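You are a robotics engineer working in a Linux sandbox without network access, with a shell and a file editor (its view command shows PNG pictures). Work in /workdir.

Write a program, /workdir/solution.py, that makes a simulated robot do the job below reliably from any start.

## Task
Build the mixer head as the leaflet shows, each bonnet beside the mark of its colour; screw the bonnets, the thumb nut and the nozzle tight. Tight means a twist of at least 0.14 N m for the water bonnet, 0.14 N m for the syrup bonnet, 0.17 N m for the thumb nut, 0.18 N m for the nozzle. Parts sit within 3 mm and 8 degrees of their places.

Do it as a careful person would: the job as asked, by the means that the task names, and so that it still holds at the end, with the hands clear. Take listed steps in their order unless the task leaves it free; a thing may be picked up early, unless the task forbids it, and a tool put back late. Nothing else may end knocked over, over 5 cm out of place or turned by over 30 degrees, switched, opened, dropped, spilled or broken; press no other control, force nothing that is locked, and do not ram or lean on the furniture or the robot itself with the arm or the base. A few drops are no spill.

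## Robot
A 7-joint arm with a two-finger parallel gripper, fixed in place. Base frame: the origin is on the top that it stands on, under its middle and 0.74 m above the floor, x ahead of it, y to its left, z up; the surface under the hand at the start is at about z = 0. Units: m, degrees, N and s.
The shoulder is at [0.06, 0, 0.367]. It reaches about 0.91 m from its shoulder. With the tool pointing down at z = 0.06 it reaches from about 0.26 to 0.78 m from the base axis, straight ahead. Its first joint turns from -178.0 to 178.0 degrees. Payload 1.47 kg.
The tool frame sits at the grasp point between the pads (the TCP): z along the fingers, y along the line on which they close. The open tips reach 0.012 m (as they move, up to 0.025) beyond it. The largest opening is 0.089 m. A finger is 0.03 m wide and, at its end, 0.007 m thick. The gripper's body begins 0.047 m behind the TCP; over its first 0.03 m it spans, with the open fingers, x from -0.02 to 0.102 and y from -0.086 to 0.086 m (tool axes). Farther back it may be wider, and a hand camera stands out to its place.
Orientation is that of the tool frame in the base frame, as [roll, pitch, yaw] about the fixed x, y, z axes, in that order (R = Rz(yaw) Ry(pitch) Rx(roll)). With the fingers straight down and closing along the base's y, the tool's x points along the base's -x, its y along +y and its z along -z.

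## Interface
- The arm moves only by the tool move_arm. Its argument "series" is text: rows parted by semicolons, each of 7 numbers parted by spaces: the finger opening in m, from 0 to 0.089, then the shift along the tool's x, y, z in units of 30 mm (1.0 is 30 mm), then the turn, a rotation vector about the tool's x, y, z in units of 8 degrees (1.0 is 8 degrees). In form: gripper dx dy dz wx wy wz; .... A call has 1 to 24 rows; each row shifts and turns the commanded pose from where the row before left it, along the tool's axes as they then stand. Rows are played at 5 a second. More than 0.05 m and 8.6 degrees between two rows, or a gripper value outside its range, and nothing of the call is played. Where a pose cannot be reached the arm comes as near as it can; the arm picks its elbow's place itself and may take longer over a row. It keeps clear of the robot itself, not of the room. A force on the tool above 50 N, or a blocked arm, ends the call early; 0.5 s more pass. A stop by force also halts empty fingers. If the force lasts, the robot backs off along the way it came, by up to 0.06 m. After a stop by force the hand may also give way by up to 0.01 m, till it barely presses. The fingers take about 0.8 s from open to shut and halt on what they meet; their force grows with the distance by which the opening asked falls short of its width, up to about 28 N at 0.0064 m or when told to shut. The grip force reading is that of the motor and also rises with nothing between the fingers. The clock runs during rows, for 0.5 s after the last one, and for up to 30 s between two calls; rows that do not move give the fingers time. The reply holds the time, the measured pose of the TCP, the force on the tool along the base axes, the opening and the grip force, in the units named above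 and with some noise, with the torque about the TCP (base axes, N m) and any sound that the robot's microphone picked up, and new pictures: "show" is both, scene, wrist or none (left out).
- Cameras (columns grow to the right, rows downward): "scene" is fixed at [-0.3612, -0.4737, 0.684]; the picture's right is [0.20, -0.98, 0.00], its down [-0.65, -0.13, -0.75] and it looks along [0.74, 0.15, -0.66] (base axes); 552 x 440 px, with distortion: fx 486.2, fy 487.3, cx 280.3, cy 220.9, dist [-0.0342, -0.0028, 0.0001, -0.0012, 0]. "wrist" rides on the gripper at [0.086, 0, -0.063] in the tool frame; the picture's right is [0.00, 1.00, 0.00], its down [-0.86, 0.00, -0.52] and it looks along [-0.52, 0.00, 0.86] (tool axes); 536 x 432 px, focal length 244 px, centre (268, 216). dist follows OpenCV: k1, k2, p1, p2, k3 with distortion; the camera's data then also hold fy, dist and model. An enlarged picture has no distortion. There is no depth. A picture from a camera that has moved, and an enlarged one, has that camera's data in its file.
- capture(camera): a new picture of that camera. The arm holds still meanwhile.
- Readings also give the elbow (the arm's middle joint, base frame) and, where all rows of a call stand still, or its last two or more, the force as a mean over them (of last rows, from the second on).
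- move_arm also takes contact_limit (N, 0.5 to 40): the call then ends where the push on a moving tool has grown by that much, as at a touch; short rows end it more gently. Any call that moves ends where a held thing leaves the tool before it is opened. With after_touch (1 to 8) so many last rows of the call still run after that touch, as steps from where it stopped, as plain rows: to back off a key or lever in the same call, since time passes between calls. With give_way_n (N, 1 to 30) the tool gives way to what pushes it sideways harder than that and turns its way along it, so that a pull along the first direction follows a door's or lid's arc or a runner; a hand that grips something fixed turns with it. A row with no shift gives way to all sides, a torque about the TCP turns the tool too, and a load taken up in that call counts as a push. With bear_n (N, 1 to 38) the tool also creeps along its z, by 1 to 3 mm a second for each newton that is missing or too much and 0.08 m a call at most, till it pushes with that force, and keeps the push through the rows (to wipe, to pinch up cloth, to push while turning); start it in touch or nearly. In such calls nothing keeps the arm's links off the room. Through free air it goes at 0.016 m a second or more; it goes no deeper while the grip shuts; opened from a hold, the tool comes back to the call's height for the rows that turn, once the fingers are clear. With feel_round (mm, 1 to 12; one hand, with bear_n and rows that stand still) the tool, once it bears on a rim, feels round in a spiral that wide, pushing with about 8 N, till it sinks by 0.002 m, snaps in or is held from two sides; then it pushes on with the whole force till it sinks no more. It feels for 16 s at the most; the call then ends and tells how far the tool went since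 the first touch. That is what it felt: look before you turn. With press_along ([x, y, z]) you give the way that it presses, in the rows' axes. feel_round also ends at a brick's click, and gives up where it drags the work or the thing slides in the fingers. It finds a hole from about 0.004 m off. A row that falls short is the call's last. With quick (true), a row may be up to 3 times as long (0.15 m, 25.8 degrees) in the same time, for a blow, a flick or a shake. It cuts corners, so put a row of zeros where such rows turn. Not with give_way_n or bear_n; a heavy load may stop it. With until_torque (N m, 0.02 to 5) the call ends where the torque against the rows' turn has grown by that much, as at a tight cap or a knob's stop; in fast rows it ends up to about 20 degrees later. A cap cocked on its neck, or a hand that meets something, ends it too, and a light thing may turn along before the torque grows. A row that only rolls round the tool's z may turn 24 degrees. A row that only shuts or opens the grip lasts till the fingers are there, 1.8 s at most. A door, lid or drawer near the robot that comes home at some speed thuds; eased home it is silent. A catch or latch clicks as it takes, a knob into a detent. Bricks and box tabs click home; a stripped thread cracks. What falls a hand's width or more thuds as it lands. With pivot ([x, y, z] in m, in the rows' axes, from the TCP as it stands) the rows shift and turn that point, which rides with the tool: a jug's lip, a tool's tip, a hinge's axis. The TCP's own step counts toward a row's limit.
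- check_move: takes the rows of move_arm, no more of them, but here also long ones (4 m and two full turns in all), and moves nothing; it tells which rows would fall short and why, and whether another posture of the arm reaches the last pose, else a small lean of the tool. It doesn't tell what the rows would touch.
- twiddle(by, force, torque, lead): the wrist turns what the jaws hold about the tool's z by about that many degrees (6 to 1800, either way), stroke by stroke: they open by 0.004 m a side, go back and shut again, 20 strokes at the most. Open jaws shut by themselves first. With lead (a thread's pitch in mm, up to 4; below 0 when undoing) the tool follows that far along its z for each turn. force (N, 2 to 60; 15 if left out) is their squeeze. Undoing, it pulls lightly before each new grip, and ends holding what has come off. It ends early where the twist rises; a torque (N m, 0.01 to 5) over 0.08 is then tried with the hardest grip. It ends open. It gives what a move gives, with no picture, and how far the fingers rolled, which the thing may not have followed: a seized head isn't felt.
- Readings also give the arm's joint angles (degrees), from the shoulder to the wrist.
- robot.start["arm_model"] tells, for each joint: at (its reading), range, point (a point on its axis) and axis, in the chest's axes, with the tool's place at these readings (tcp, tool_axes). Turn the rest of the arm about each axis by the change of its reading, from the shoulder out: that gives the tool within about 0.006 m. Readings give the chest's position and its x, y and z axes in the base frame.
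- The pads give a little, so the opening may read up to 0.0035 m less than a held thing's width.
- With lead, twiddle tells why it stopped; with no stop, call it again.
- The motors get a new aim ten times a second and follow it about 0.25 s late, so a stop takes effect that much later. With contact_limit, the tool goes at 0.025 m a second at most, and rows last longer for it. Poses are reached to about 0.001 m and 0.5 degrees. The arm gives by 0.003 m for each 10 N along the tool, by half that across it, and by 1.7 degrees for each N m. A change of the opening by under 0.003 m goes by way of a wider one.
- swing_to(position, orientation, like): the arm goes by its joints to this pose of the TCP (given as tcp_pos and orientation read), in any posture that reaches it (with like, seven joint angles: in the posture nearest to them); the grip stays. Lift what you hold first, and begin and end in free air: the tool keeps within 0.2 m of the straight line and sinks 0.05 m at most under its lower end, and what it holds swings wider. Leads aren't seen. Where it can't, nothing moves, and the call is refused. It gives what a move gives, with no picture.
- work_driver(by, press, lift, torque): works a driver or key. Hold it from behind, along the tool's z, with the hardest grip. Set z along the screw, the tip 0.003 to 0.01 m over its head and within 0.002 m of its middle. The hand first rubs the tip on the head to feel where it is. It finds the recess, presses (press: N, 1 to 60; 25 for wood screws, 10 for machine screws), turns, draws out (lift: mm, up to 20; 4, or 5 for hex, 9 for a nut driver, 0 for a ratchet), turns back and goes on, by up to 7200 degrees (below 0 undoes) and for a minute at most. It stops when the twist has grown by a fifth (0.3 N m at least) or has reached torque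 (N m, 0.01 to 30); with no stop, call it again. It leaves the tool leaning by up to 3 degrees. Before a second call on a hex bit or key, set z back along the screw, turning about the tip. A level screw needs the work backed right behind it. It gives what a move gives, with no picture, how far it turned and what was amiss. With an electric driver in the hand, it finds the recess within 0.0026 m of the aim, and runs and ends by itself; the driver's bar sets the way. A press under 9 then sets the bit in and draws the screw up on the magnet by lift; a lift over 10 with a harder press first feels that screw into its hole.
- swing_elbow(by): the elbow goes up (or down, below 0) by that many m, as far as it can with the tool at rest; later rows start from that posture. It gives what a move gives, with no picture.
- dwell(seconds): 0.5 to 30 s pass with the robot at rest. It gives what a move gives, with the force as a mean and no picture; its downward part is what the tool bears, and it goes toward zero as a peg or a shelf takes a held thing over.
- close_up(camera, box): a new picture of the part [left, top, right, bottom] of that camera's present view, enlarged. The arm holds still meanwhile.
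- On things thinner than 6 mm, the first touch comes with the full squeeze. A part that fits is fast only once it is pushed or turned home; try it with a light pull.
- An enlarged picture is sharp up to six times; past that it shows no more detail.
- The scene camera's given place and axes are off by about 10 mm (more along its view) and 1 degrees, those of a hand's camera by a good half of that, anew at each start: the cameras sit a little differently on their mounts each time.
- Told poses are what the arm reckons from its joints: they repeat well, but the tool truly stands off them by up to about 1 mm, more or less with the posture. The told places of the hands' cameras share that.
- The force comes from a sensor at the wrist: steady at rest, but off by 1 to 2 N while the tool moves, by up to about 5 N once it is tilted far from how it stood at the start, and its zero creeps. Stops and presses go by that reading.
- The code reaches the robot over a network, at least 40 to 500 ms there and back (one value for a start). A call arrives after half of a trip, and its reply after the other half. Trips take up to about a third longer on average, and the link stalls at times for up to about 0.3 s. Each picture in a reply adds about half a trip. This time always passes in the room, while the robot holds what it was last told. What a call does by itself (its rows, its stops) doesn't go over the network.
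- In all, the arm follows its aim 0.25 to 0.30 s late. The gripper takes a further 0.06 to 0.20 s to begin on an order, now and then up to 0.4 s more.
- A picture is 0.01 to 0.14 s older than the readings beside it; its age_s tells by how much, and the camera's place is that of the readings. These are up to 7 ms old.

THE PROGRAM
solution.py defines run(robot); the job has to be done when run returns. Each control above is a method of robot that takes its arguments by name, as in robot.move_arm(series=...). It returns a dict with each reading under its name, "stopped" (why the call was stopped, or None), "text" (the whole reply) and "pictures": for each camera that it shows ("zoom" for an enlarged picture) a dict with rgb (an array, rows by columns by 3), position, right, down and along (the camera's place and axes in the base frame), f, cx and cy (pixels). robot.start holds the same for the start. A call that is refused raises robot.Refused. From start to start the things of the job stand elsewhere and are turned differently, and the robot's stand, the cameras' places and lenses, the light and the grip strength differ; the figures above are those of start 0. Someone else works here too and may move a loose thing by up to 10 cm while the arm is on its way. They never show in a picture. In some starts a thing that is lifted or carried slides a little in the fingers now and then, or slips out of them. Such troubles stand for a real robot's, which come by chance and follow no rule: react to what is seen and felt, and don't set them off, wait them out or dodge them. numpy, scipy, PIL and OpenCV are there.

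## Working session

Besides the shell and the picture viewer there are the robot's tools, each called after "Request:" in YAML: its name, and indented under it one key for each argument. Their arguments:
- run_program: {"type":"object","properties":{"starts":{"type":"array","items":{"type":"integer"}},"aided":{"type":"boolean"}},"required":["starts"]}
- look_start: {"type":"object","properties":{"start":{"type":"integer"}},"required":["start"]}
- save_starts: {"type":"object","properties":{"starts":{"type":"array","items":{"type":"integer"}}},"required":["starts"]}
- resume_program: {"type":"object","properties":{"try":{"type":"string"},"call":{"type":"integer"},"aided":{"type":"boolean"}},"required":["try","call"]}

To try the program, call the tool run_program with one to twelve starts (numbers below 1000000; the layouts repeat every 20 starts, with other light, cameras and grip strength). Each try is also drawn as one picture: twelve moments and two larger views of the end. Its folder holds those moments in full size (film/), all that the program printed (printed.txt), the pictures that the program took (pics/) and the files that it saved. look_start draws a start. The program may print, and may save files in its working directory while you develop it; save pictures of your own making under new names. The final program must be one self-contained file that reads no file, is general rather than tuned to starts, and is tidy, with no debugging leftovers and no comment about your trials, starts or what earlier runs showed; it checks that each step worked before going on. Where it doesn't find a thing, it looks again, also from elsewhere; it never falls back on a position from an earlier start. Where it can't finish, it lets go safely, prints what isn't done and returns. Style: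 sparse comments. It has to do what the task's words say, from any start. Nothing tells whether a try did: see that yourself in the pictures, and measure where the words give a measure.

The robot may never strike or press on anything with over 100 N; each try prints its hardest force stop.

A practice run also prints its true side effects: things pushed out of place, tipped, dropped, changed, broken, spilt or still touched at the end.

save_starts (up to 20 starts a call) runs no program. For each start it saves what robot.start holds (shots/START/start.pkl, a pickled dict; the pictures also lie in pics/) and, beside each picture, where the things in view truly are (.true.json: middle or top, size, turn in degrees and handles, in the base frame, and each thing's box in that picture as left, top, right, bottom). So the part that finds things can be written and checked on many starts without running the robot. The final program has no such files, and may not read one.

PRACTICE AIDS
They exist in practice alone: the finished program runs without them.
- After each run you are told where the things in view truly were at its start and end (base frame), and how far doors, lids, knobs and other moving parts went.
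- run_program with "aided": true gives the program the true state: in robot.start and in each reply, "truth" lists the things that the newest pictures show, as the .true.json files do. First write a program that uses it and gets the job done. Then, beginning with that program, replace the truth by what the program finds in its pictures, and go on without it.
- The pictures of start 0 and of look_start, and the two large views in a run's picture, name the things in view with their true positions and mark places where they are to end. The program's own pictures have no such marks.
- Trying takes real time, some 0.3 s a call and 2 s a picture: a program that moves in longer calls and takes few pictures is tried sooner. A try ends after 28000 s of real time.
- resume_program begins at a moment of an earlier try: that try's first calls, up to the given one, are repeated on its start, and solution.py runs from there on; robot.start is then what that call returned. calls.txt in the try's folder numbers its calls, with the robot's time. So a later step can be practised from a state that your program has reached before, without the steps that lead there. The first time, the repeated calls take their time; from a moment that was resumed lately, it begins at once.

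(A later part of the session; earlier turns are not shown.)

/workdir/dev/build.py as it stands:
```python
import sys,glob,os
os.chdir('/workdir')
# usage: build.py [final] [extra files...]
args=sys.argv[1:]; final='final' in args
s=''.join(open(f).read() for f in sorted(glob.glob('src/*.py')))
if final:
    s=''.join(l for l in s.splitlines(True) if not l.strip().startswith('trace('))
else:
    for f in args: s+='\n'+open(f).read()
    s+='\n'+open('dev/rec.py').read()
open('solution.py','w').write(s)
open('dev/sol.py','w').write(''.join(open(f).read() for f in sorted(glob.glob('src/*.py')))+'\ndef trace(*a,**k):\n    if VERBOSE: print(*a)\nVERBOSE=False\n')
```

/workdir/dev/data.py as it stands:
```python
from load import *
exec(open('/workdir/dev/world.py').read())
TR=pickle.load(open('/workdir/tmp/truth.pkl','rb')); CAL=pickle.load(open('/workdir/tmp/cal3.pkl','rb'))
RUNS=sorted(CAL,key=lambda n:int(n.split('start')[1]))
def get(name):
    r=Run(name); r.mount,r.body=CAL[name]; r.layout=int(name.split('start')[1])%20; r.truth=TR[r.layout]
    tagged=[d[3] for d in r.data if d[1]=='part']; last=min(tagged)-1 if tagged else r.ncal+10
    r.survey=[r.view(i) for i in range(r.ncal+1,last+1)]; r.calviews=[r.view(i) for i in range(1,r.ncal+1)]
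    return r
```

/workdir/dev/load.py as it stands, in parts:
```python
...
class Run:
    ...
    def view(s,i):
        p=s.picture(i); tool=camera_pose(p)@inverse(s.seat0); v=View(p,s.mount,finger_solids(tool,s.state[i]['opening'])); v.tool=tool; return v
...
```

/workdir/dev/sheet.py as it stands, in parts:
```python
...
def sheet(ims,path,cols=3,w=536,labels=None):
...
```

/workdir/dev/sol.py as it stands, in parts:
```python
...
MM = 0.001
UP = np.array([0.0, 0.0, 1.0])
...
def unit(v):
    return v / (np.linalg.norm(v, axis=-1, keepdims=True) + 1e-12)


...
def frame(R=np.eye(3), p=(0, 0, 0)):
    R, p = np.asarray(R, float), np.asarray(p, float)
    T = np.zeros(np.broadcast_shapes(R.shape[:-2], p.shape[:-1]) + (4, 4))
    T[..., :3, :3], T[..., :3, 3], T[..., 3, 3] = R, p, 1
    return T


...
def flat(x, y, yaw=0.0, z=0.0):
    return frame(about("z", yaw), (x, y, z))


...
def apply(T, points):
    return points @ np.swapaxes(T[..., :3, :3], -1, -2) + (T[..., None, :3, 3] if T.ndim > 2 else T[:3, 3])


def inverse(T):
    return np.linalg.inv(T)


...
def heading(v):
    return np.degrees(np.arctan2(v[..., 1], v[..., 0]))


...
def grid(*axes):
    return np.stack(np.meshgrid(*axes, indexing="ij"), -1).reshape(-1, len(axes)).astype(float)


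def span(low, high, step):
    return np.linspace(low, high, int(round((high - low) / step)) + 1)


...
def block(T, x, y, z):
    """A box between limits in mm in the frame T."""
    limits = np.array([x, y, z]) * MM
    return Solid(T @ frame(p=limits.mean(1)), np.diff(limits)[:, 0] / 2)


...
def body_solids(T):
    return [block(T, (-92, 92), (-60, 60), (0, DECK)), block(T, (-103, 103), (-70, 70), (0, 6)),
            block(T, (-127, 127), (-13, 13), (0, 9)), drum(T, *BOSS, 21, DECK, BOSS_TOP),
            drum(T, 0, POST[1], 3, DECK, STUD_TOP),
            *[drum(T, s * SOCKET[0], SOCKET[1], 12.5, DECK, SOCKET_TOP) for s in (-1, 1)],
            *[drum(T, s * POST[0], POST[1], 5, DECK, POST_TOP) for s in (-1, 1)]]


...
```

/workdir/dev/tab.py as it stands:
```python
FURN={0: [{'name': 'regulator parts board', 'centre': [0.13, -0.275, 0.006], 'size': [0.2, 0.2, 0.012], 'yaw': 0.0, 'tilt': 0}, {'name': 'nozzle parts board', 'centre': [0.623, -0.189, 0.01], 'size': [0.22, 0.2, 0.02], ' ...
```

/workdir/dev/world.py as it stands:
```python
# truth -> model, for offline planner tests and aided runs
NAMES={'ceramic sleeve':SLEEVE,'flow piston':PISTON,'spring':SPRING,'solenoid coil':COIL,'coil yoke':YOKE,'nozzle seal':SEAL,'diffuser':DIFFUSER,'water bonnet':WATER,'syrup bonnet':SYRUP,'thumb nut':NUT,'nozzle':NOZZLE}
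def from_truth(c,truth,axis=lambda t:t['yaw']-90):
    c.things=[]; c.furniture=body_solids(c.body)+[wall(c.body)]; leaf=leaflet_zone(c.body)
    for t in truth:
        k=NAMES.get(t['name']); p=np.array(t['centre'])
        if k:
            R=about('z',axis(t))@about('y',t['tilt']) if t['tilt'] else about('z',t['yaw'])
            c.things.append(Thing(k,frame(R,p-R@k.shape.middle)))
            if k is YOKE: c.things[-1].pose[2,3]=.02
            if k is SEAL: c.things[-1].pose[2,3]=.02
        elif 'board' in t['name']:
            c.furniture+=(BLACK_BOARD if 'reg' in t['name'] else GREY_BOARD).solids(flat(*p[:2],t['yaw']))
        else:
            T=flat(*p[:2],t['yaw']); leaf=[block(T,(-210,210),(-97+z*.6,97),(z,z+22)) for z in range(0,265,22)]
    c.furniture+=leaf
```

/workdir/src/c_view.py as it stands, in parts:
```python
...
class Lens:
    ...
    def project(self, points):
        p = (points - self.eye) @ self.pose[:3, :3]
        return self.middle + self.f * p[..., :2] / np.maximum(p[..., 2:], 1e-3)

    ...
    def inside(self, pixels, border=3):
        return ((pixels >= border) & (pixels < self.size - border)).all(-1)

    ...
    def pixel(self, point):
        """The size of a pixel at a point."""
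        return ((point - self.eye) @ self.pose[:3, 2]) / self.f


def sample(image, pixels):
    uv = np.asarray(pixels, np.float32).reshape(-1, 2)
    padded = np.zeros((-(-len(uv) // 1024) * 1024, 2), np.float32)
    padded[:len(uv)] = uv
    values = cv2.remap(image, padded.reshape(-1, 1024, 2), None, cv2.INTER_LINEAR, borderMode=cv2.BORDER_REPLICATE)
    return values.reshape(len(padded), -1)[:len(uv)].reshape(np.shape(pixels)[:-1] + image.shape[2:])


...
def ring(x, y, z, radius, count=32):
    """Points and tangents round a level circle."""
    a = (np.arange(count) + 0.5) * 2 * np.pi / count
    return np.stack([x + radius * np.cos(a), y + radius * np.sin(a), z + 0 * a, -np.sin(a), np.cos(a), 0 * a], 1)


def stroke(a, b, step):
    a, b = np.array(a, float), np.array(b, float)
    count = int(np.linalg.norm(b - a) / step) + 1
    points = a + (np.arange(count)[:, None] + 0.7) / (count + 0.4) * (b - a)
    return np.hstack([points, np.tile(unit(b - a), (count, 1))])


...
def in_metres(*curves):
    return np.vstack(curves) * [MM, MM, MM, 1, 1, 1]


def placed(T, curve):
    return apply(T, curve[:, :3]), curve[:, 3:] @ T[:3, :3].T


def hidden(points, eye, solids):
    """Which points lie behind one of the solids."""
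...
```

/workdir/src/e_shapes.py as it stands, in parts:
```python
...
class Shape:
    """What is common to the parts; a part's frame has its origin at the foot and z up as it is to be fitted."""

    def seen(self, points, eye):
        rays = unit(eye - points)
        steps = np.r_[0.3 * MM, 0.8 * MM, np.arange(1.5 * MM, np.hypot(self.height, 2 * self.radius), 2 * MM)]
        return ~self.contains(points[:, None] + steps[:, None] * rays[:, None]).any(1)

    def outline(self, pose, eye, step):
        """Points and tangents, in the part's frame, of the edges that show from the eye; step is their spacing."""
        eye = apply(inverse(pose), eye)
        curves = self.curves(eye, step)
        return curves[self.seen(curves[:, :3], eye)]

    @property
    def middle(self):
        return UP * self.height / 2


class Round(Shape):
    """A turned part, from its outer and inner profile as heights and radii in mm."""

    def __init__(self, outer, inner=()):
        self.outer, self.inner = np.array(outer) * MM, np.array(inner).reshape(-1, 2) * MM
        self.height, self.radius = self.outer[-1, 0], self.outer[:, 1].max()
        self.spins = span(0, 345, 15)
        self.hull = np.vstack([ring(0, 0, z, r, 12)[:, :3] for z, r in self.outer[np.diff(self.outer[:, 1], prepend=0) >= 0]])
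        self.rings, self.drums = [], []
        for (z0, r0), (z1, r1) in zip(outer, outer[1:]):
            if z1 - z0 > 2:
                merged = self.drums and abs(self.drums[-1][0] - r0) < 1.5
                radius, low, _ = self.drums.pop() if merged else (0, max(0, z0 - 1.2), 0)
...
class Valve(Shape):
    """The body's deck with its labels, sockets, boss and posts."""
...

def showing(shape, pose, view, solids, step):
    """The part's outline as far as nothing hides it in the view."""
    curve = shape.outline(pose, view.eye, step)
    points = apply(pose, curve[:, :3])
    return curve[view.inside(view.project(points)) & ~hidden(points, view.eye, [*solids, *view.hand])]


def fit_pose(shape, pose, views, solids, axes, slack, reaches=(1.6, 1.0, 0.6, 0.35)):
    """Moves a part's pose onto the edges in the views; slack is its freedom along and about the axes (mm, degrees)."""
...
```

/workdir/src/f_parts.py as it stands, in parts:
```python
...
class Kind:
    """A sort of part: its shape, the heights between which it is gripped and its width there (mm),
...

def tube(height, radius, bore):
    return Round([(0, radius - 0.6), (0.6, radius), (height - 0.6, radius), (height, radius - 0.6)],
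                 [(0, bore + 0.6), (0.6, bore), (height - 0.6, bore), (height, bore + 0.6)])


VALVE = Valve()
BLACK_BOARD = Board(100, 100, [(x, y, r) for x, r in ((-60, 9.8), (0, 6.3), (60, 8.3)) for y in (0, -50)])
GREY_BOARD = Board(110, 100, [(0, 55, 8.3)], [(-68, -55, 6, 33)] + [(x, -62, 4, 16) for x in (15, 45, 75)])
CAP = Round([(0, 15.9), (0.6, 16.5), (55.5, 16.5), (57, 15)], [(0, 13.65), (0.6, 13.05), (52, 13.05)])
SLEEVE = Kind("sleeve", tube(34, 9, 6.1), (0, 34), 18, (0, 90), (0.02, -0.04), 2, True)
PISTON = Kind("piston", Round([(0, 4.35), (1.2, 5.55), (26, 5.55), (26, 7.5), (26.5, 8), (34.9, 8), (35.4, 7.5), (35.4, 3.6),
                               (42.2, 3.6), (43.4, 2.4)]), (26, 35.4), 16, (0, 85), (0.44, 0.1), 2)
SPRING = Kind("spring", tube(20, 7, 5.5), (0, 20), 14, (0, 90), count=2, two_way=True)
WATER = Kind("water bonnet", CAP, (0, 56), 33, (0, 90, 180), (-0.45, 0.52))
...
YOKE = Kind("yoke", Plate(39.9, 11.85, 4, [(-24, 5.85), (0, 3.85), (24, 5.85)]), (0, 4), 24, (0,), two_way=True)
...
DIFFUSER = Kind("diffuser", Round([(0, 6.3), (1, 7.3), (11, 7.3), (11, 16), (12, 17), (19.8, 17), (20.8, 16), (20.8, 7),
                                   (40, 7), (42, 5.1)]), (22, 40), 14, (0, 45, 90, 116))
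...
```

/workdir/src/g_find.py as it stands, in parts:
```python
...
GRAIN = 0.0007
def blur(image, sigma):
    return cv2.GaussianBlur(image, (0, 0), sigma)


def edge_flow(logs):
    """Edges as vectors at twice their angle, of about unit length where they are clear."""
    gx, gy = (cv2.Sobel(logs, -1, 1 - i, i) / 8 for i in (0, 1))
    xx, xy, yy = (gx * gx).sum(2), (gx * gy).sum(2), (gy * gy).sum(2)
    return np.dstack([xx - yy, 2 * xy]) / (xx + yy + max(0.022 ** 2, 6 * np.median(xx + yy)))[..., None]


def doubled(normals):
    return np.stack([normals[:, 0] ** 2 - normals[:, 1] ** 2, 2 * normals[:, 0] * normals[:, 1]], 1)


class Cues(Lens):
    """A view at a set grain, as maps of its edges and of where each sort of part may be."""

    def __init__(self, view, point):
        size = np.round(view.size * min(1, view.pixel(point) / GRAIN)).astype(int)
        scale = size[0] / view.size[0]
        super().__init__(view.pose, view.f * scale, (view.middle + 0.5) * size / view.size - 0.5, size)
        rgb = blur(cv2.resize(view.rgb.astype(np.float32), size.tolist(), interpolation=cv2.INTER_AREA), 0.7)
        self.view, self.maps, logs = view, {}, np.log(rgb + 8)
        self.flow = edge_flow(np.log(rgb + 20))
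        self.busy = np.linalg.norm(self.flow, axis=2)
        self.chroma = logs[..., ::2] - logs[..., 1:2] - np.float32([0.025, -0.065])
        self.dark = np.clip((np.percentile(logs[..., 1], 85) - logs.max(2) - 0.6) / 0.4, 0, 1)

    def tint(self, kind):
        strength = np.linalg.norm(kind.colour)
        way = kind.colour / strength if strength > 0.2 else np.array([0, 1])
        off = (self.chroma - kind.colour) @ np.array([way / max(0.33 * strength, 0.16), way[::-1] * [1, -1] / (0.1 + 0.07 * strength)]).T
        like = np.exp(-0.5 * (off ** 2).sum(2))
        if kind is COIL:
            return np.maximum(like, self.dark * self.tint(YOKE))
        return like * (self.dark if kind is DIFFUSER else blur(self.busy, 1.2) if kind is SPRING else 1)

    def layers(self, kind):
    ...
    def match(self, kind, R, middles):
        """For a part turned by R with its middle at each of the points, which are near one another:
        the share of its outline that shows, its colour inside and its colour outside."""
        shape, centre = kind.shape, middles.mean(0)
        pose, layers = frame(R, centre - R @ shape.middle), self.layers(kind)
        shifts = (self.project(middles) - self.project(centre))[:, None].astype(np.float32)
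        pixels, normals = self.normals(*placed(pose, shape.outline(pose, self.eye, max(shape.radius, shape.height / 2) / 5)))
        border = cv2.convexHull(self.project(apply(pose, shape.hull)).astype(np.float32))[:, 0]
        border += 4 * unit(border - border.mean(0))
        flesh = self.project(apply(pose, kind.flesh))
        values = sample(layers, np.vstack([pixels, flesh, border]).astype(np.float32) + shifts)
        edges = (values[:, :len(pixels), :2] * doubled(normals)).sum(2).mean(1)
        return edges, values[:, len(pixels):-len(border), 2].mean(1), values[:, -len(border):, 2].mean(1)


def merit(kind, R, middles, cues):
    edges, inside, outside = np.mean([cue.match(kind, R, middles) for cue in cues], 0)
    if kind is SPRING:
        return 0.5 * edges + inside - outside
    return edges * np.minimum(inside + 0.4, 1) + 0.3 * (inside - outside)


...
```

View /workdir/tmp/a.png

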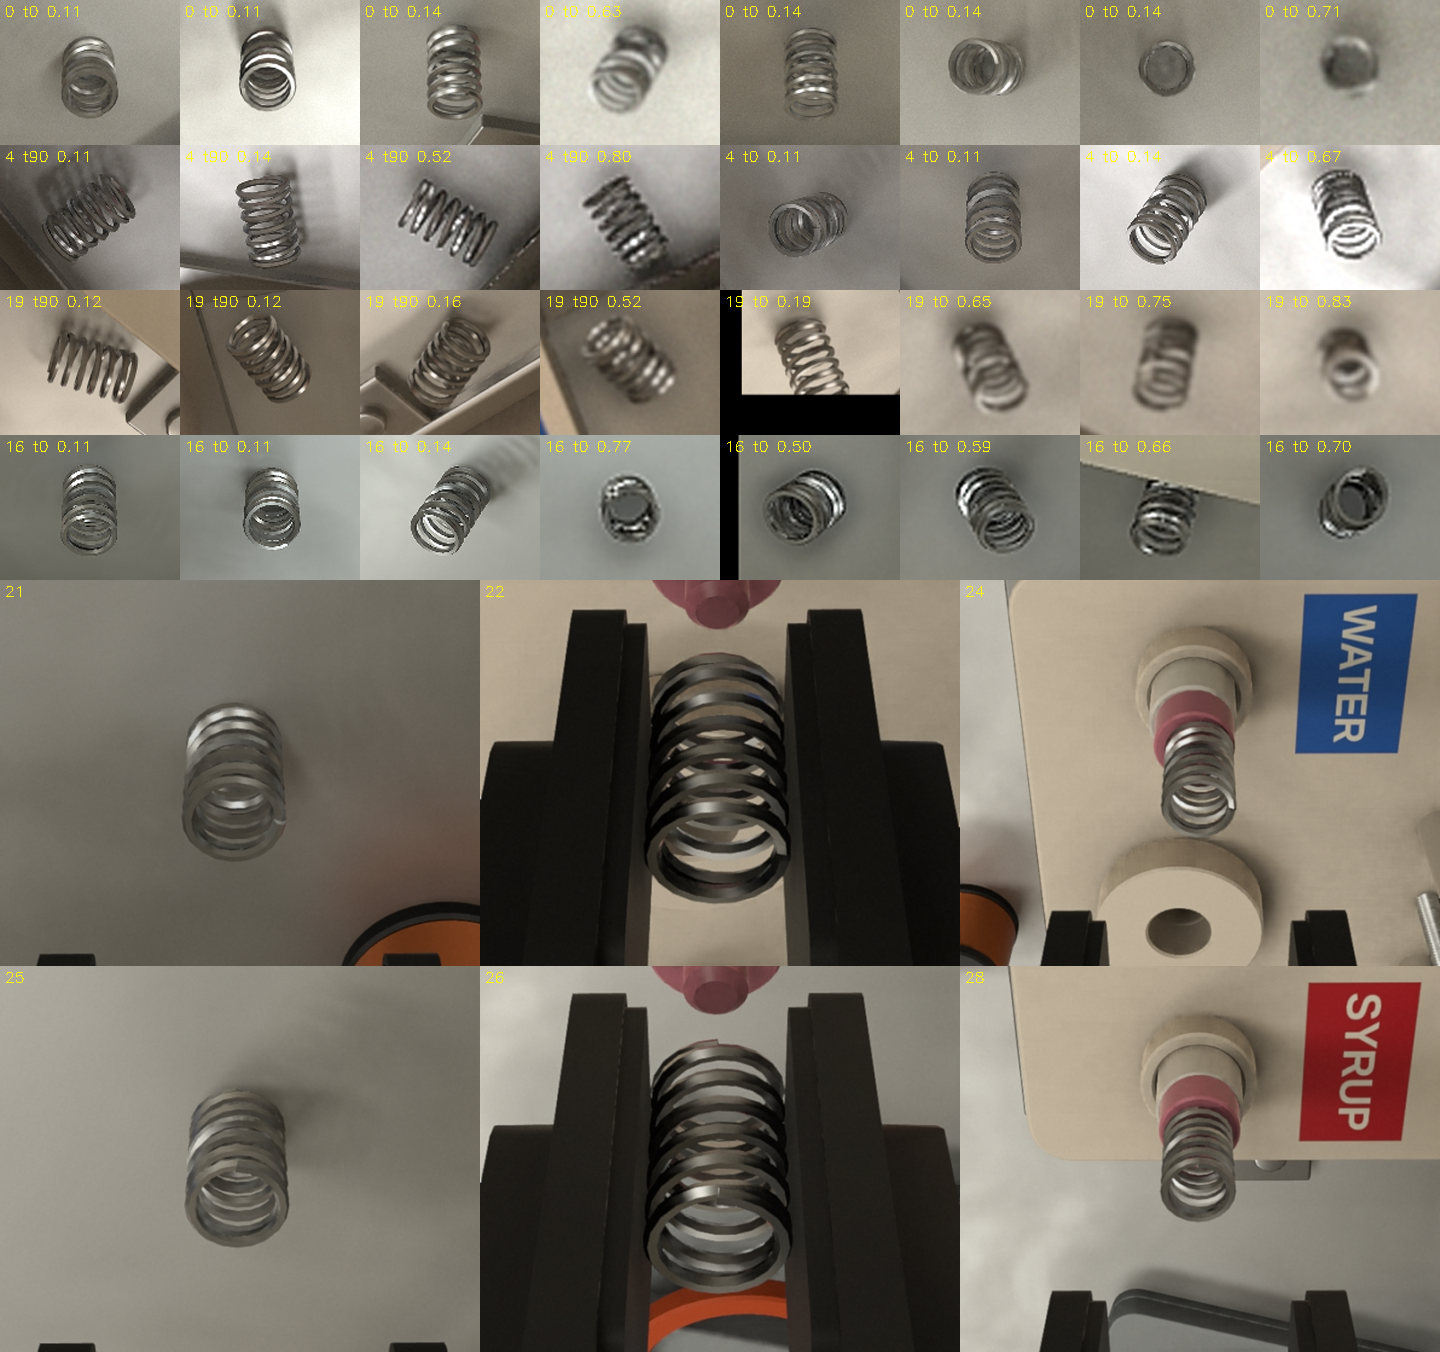

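```bash
cd /workdir/dev && cat >> data.py <<'E'
def crop(v,p,half,w=268):
    u=v.project(p); h=half/v.pixel(p); H=int(w*432/536); s=2*h/H
    M=np.array([[s,0,u[0]-s*w/2],[0,s,u[1]-h]])
    return cv2.warpAffine(v.rgb,M,(w,H),flags=cv2.WARP_INVERSE_MAP|cv2.INTER_CUBIC)
def showing_views(r,p,border=25):
    vs=[r.view(i) for i in r.meta]; vs=[v for v in vs if v.inside(v.project(p),border) and not hidden(p[None],v.eye,v.hand+body_solids(r.body)).any()]
    return sorted(vs,key=lambda v:v.pixel(p))
E
OMP_NUM_THREADS=1 timeout 500 python3 -c "
from data import *
ims=[];lab=[]
for n in ['008_start0','008_start1','007_start6','007_start9','008_start12','007_start14']:
    r=get(n)
    for t in r.truth:
        if 'bonnet' in t['name'] and t['tilt']:
            p=np.array(t['centre']); vs=showing_views(r,p)
            for v in [vs[0],vs[1],vs[-2]]: ims.append(crop(v,p,.036)); lab.append('%s t%d %.2f'%(n[9:],t['tilt'],v.pixel(p)/MM))
sheet(ims[:18],'/workdir/tmp/a.png',6,250,lab)
"
```

```text
(no output)
```

View /workdir/tmp/a.png

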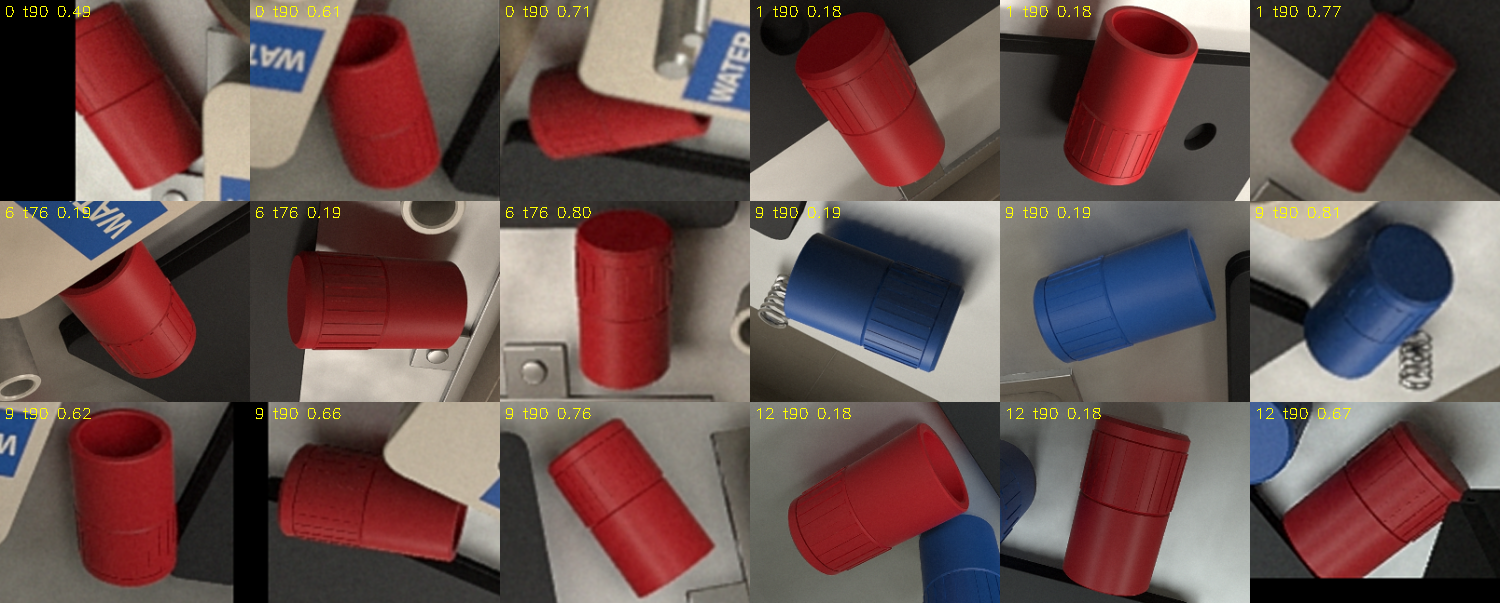

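```bash
cd /workdir && python3 - <<'E'
s=open('src/e_shapes.py').read()
s=s.replace('''    def outline(self, pose, eye, step):
        """Points and tangents, in the part's frame, of the edges that show from the eye; step is their spacing."""
        eye = apply(inverse(pose), eye)
        curves = self.curves(eye, step)
        return''','''    def outline(self, pose, eye, step, marked=False):
        """Points and tangents, in the part's frame, of the edges that show from the eye; step is their spacing."""
        eye = apply(inverse(pose), eye)
        curves = np.vstack([self.curves(eye, step), self.marks if marked else Shape.marks])
        return''')
s=s.replace('''z up as it is to be fitted."""

''','''z up as it is to be fitted."""

    marks = np.zeros((0, 6))

''')
s=s.replace('''    """A turned part, from its outer and inner profile as heights and radii in mm."""

    def __init__(self, outer, inner=()):
''','''    """A turned part, from its outer and inner profile as heights and radii in mm; marks are lines on its surface."""

    def __init__(self, outer, inner=(), marks=()):
        self.marks = in_metres(Shape.marks, *marks)
''')
s=s.replace('''def showing(shape''','''class Leaflet(Shape):
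    """The leaflet on its stand, from the middle of its lower edge."""

    height, radius, half, slope = 0.0, 60 * MM, (210, 0), 0.62

    def solids(self, pose):
        return [block(pose, (-220, 220), (self.slope * z - 8, 200), (z, z + 20)) for z in range(0, 280, 20)]

    def outline(self, pose, eye, step):
        return in_metres(stroke((-210, 0, 1), (210, 0, 1), step / MM),
                         *[stroke((x, 0, 1), (x, 40 * self.slope, 41), step / MM) for x in (-210, 210)])


def showing(shape''')
open('src/e_shapes.py','w').write(s)
s=open('src/f_parts.py').read()
s=s.replace("VALVE = Valve()\n","VALVE, LEAFLET = Valve(), Leaflet()\n")
s=s.replace("CAP = Round([(0, 15.9), (0.6, 16.5), (55.5, 16.5), (57, 15)], [(0, 13.65), (0.6, 13.05), (52, 13.05)])",
"""CAP = Round([(0, 15.9), (0.6, 16.5), (55.5, 16.5), (57, 15)], [(0, 13.65), (0.6, 13.05), (52, 13.05)],
            [ring(0, 0, 30.5, 16.5, 20)] + [stroke((x, y, 33), (x, y, 52), 6) for x, y in ring(0, 0, 0, 16.5, 12)[:, :2]])""")
s=s.replace('SPRING = Kind("spring", tube(20, 7, 5.5), (0, 20), 14,','''SPRING = Kind("spring", Round([(0, 7), (20, 7)], [(0, 5.5), (20, 5.5)], [ring(0, 0, z, 7, 16) for z in span(2.5, 17.5, 2.5)]),
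              (0, 20), 14,''')
s=s.replace('''def tube(height, radius, bore):
    return Round([(0, radius - 0.6), (0.6, radius), (height - 0.6, radius), (height, radius - 0.6)],
                 [(0, bore + 0.6), (0.6, bore), (height - 0.6, bore), (height, bore + 0.6)])


''','')
s=s.replace('''Kind("sleeve", tube(34, 9, 6.1), (0, 34), 18,''','''Kind("sleeve", Round([(0, 8.4), (0.6, 9), (33.4, 9), (34, 8.4)], [(0, 6.7), (0.6, 6.1), (33.4, 6.1), (34, 6.7)]),
              (0, 34), 18,''')
open('src/f_parts.py','w').write(s)
s=open('src/g_find.py').read()
s=s.replace("def __init__(self, view, point):","def __init__(self, view, point, grain=GRAIN):").replace("view.pixel(point) / GRAIN)).astype","view.pixel(point) / grain)).astype")
s=s.replace("shape.height / 2) / 5)))","shape.height / 2) / 5, True)))")
s=s.replace("        return like * (self.dark if kind is DIFFUSER else blur(self.busy, 1.2) if kind is SPRING else 1)\n",
"""        if kind is SPRING:
            return like * blur(self.busy, 1.2 * GRAIN / self.grain)
        return like * (self.dark if kind is DIFFUSER else 1 - 0.7 * self.dark if kind in (SLEEVE, YOKE) else 1)
""").replace("self.dark * self.tint(YOKE)","self.dark * np.exp(-0.5 * (self.chroma ** 2).sum(2) / 0.2 ** 2)")
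s=s.replace("self.view, self.maps, logs = view, {}, np.log(rgb + 8)","self.view, self.grain, self.maps, logs = view, grain, {}, np.log(rgb + 8)")
s=s.replace("border += 4 * unit(","border += 4 * GRAIN / self.grain * unit(")
s+='''

def top_view(cues, body, height, xs, ys):
    """Edge flow and darkness of a level plane, on a grid in the body's frame."""
    fine = [span(axis[0] - MM, axis[-1] + MM, MM) for axis in (ys, xs)]
    points = apply(body, grid(*fine, [height])[:, [1, 0, 2]]).reshape(len(fine[0]), len(fine[1]), 3)
    total, weight = 0, 0.3
    for cue in cues:
        pixels = cue.project(points)
        flow = edge_flow(sample(np.log(cue.view.image + 20), cue.view.project(points)))
        shown = cue.inside(pixels)[..., None].astype(np.float32)
        total, weight = total + shown * np.dstack([flow, sample(cue.dark, pixels)]), weight + shown
    return blur(cv2.resize((total / weight).astype(np.float32), (len(xs), len(ys)), interpolation=cv2.INTER_AREA), 0.7)


def find_flat(shape, cues, body, ys, yaws, darkness):
    """The pose of a board or of the leaflet, by its outline and by how much its darkness counts."""
    step = 3 * MM
    n = int(np.hypot(*shape.half) * MM / step) + 4
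    xs, ys = np.arange(-0.45 - n * step, 0.45 + n * step, step), np.arange(ys[0] - n * step, ys[1] + n * step, step)
    plane = top_view(cues, body, shape.height, xs, ys)
    curve = shape.outline(np.eye(4), UP, step)
    curve = curve[curve[:, 2] < shape.height + 2 * MM]
    face = grid(*[np.linspace(-0.8, 0.8, 9) * half * MM for half in shape.half], [0])
    best = -np.inf, None
    for yaw in yaws:
        points, tangents = placed(flat(0, 0, yaw), curve)
        stencil = np.zeros((2 * n + 1, 2 * n + 1, 3), np.float32)
        column, row = np.round(points[:, :2] / step).astype(int).T + n
        stencil[row, column, :2] = -doubled(tangents) / len(curve)
        column, row = np.round(apply(flat(0, 0, yaw), face)[:, :2] / step).astype(int).T + n
        stencil[row, column, 2] = darkness / len(face)
        _, score, _, (column, row) = cv2.minMaxLoc(cv2.matchTemplate(plane, stencil, cv2.TM_CCORR))
        if score > best[0]:
            best = score, body @ flat(xs[column + n], ys[row + n], yaw)
    views = [cue.view for cue in cues]
    return best[0], fit_pose(shape, best[1], views, body_solids(body), np.eye(3), (9, 9, 0.01, 0.01, 0.01, 3), (6, 4, 2.5, 1.5))
'''
open('src/g_find.py','w').write(s)
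E
python3 dev/build.py; cd dev; cat > t2.py <<'E'
from data import *
import time,sys,multiprocessing as mp
def f(n):
    r=get(n); cues=[Cues(v,r.body[:3,3]) for v in r.survey]; out=n[4:]; t0=time.time()
    for key,shape,ys,yaws,d in (('reg',BLACK_BOARD,(-.2,.2),span(0,357.5,2.5),.2),('nozzle parts',GREY_BOARD,(-.2,.2),span(0,357.5,2.5),-.2),('leaflet',LEAFLET,(.13,.4),span(-30,30,1),0)):
        t=[t for t in r.truth if key in t['name']][0]; T=flat(*t['centre'][:2],t['yaw'])
        s,P=find_flat(shape,cues,r.body,ys,yaws,d); D=inverse(T)@P
        out+=' | %.2f %s %.1f'%(s,(D[:2,3]/MM).round(1),heading(D[:3,0]))
    return out+' %.0fs'%(time.time()-t0)
cv2.setNumThreads(1)
with mp.Pool(2) as p:
    for o in p.imap(f,RUNS): print(o)
E
OMP_NUM_THREADS=1 timeout 550 python3 t2.py
```

```text
start0 | 0.69 [0.1 0.7] 0.1 | 0.51 [-0.3  1.7] -0.4 | 0.40 [ -2.6 -93.8] 0.2 7s
start1 | 0.57 [ 1.  -0.9] -0.1 | 0.44 [ 1.  -0.8] -0.5 | 0.54 [  1.2 -94.3] -0.3 7s
start2 | 0.64 [0.2 0.2] -0.0 | 0.49 [0.9 0.6] 0.0 | 0.57 [ -2.9 -93.6] -0.2 7s
start3 | 0.62 [0.4 0.2] 0.4 | 0.44 [ 0.7 -0.7] 0.2 | 0.61 [  1.7 -94.4] 0.3 7s
start4 | 0.54 [-1.5 -1.2] -0.1 | 0.45 [-1.2 -0.7] -0.3 | 0.51 [  5.2 -95.3] -0.2 7s
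start5 | 0.64 [-0.2  2. ] 0.0 | 0.46 [-0.9  0.7] 0.1 | 0.62 [ -0.6 -93.2] -0.3 7s
start6 | 0.54 [-1.  -0.7] 0.1 | 0.48 [-1.5 -0.1] 0.0 | 0.55 [ -1.4 -95. ] -0.0 7s
start7 | 0.62 [ 0.  -0.2] -0.2 | 0.48 [ 1.1 -0.6] 0.4 | 0.56 [  1.7 -96.5] 0.2 7s
start8 | 0.59 [ 0.4 -1.5] -0.1 | 0.43 [ 0.6 -0.7] -0.5 | 0.54 [  1.1 -97.1] -0.4 7s
start9 | 0.64 [ 0.9 -0.8] -0.0 | 0.48 [ 0.9 -1.1] -0.5 | 0.61 [  0.4 -94.6] -0.3 7s
start10 | 0.67 [-0.2 -0.7] -0.2 | 0.44 [ 0.  -1.1] -0.2 | 0.51 [  0.9 -96. ] -0.2 7s
start11 | 0.67 [ 0.6 -0.9] 0.3 | 0.33 [0.8 0.5] 0.3 | 0.58 [  2.3 -95. ] -0.1 7s
start12 | 0.64 [ 0.1 -0.4] 0.0 | 0.47 [-0.2  0.2] 0.2 | 0.58 [  1.4 -95.9] 0.4 7s
start14 | 0.65 [0.9 0.6] -0.0 | 0.44 [0.4 0. ] 0.2 | 0.59 [  1.  -93.9] 0.1 7s
start15 | 0.60 [-0.3 -0.5] 0.0 | 0.45 [ 0.2 -0.5] 0.0 | 0.59 [  1.6 -94.6] 0.2 7s
start16 | 0.60 [0.2 0.9] -0.3 | 0.47 [0.5 0.4] -0.5 | 0.60 [ -0.3 -93.2] -0.4 7s
start17 | 0.62 [ 1.5 -0.1] -0.2 | 0.42 [0.6 0.8] -0.0 | 0.58 [  1.6 -94.8] -0.1 6s
start18 | 0.62 [-0.8  0.4] -0.3 | 0.47 [-0.9 -0. ] 0.3 | 0.57 [  0.6 -94.5] 0.3 7s
start19 | 0.68 [-0.5 -0.5] -0.1 | 0.47 [-0.4 -0.7] 0.3 | 0.61 [  0.2 -95.5] 0.6 7s
```

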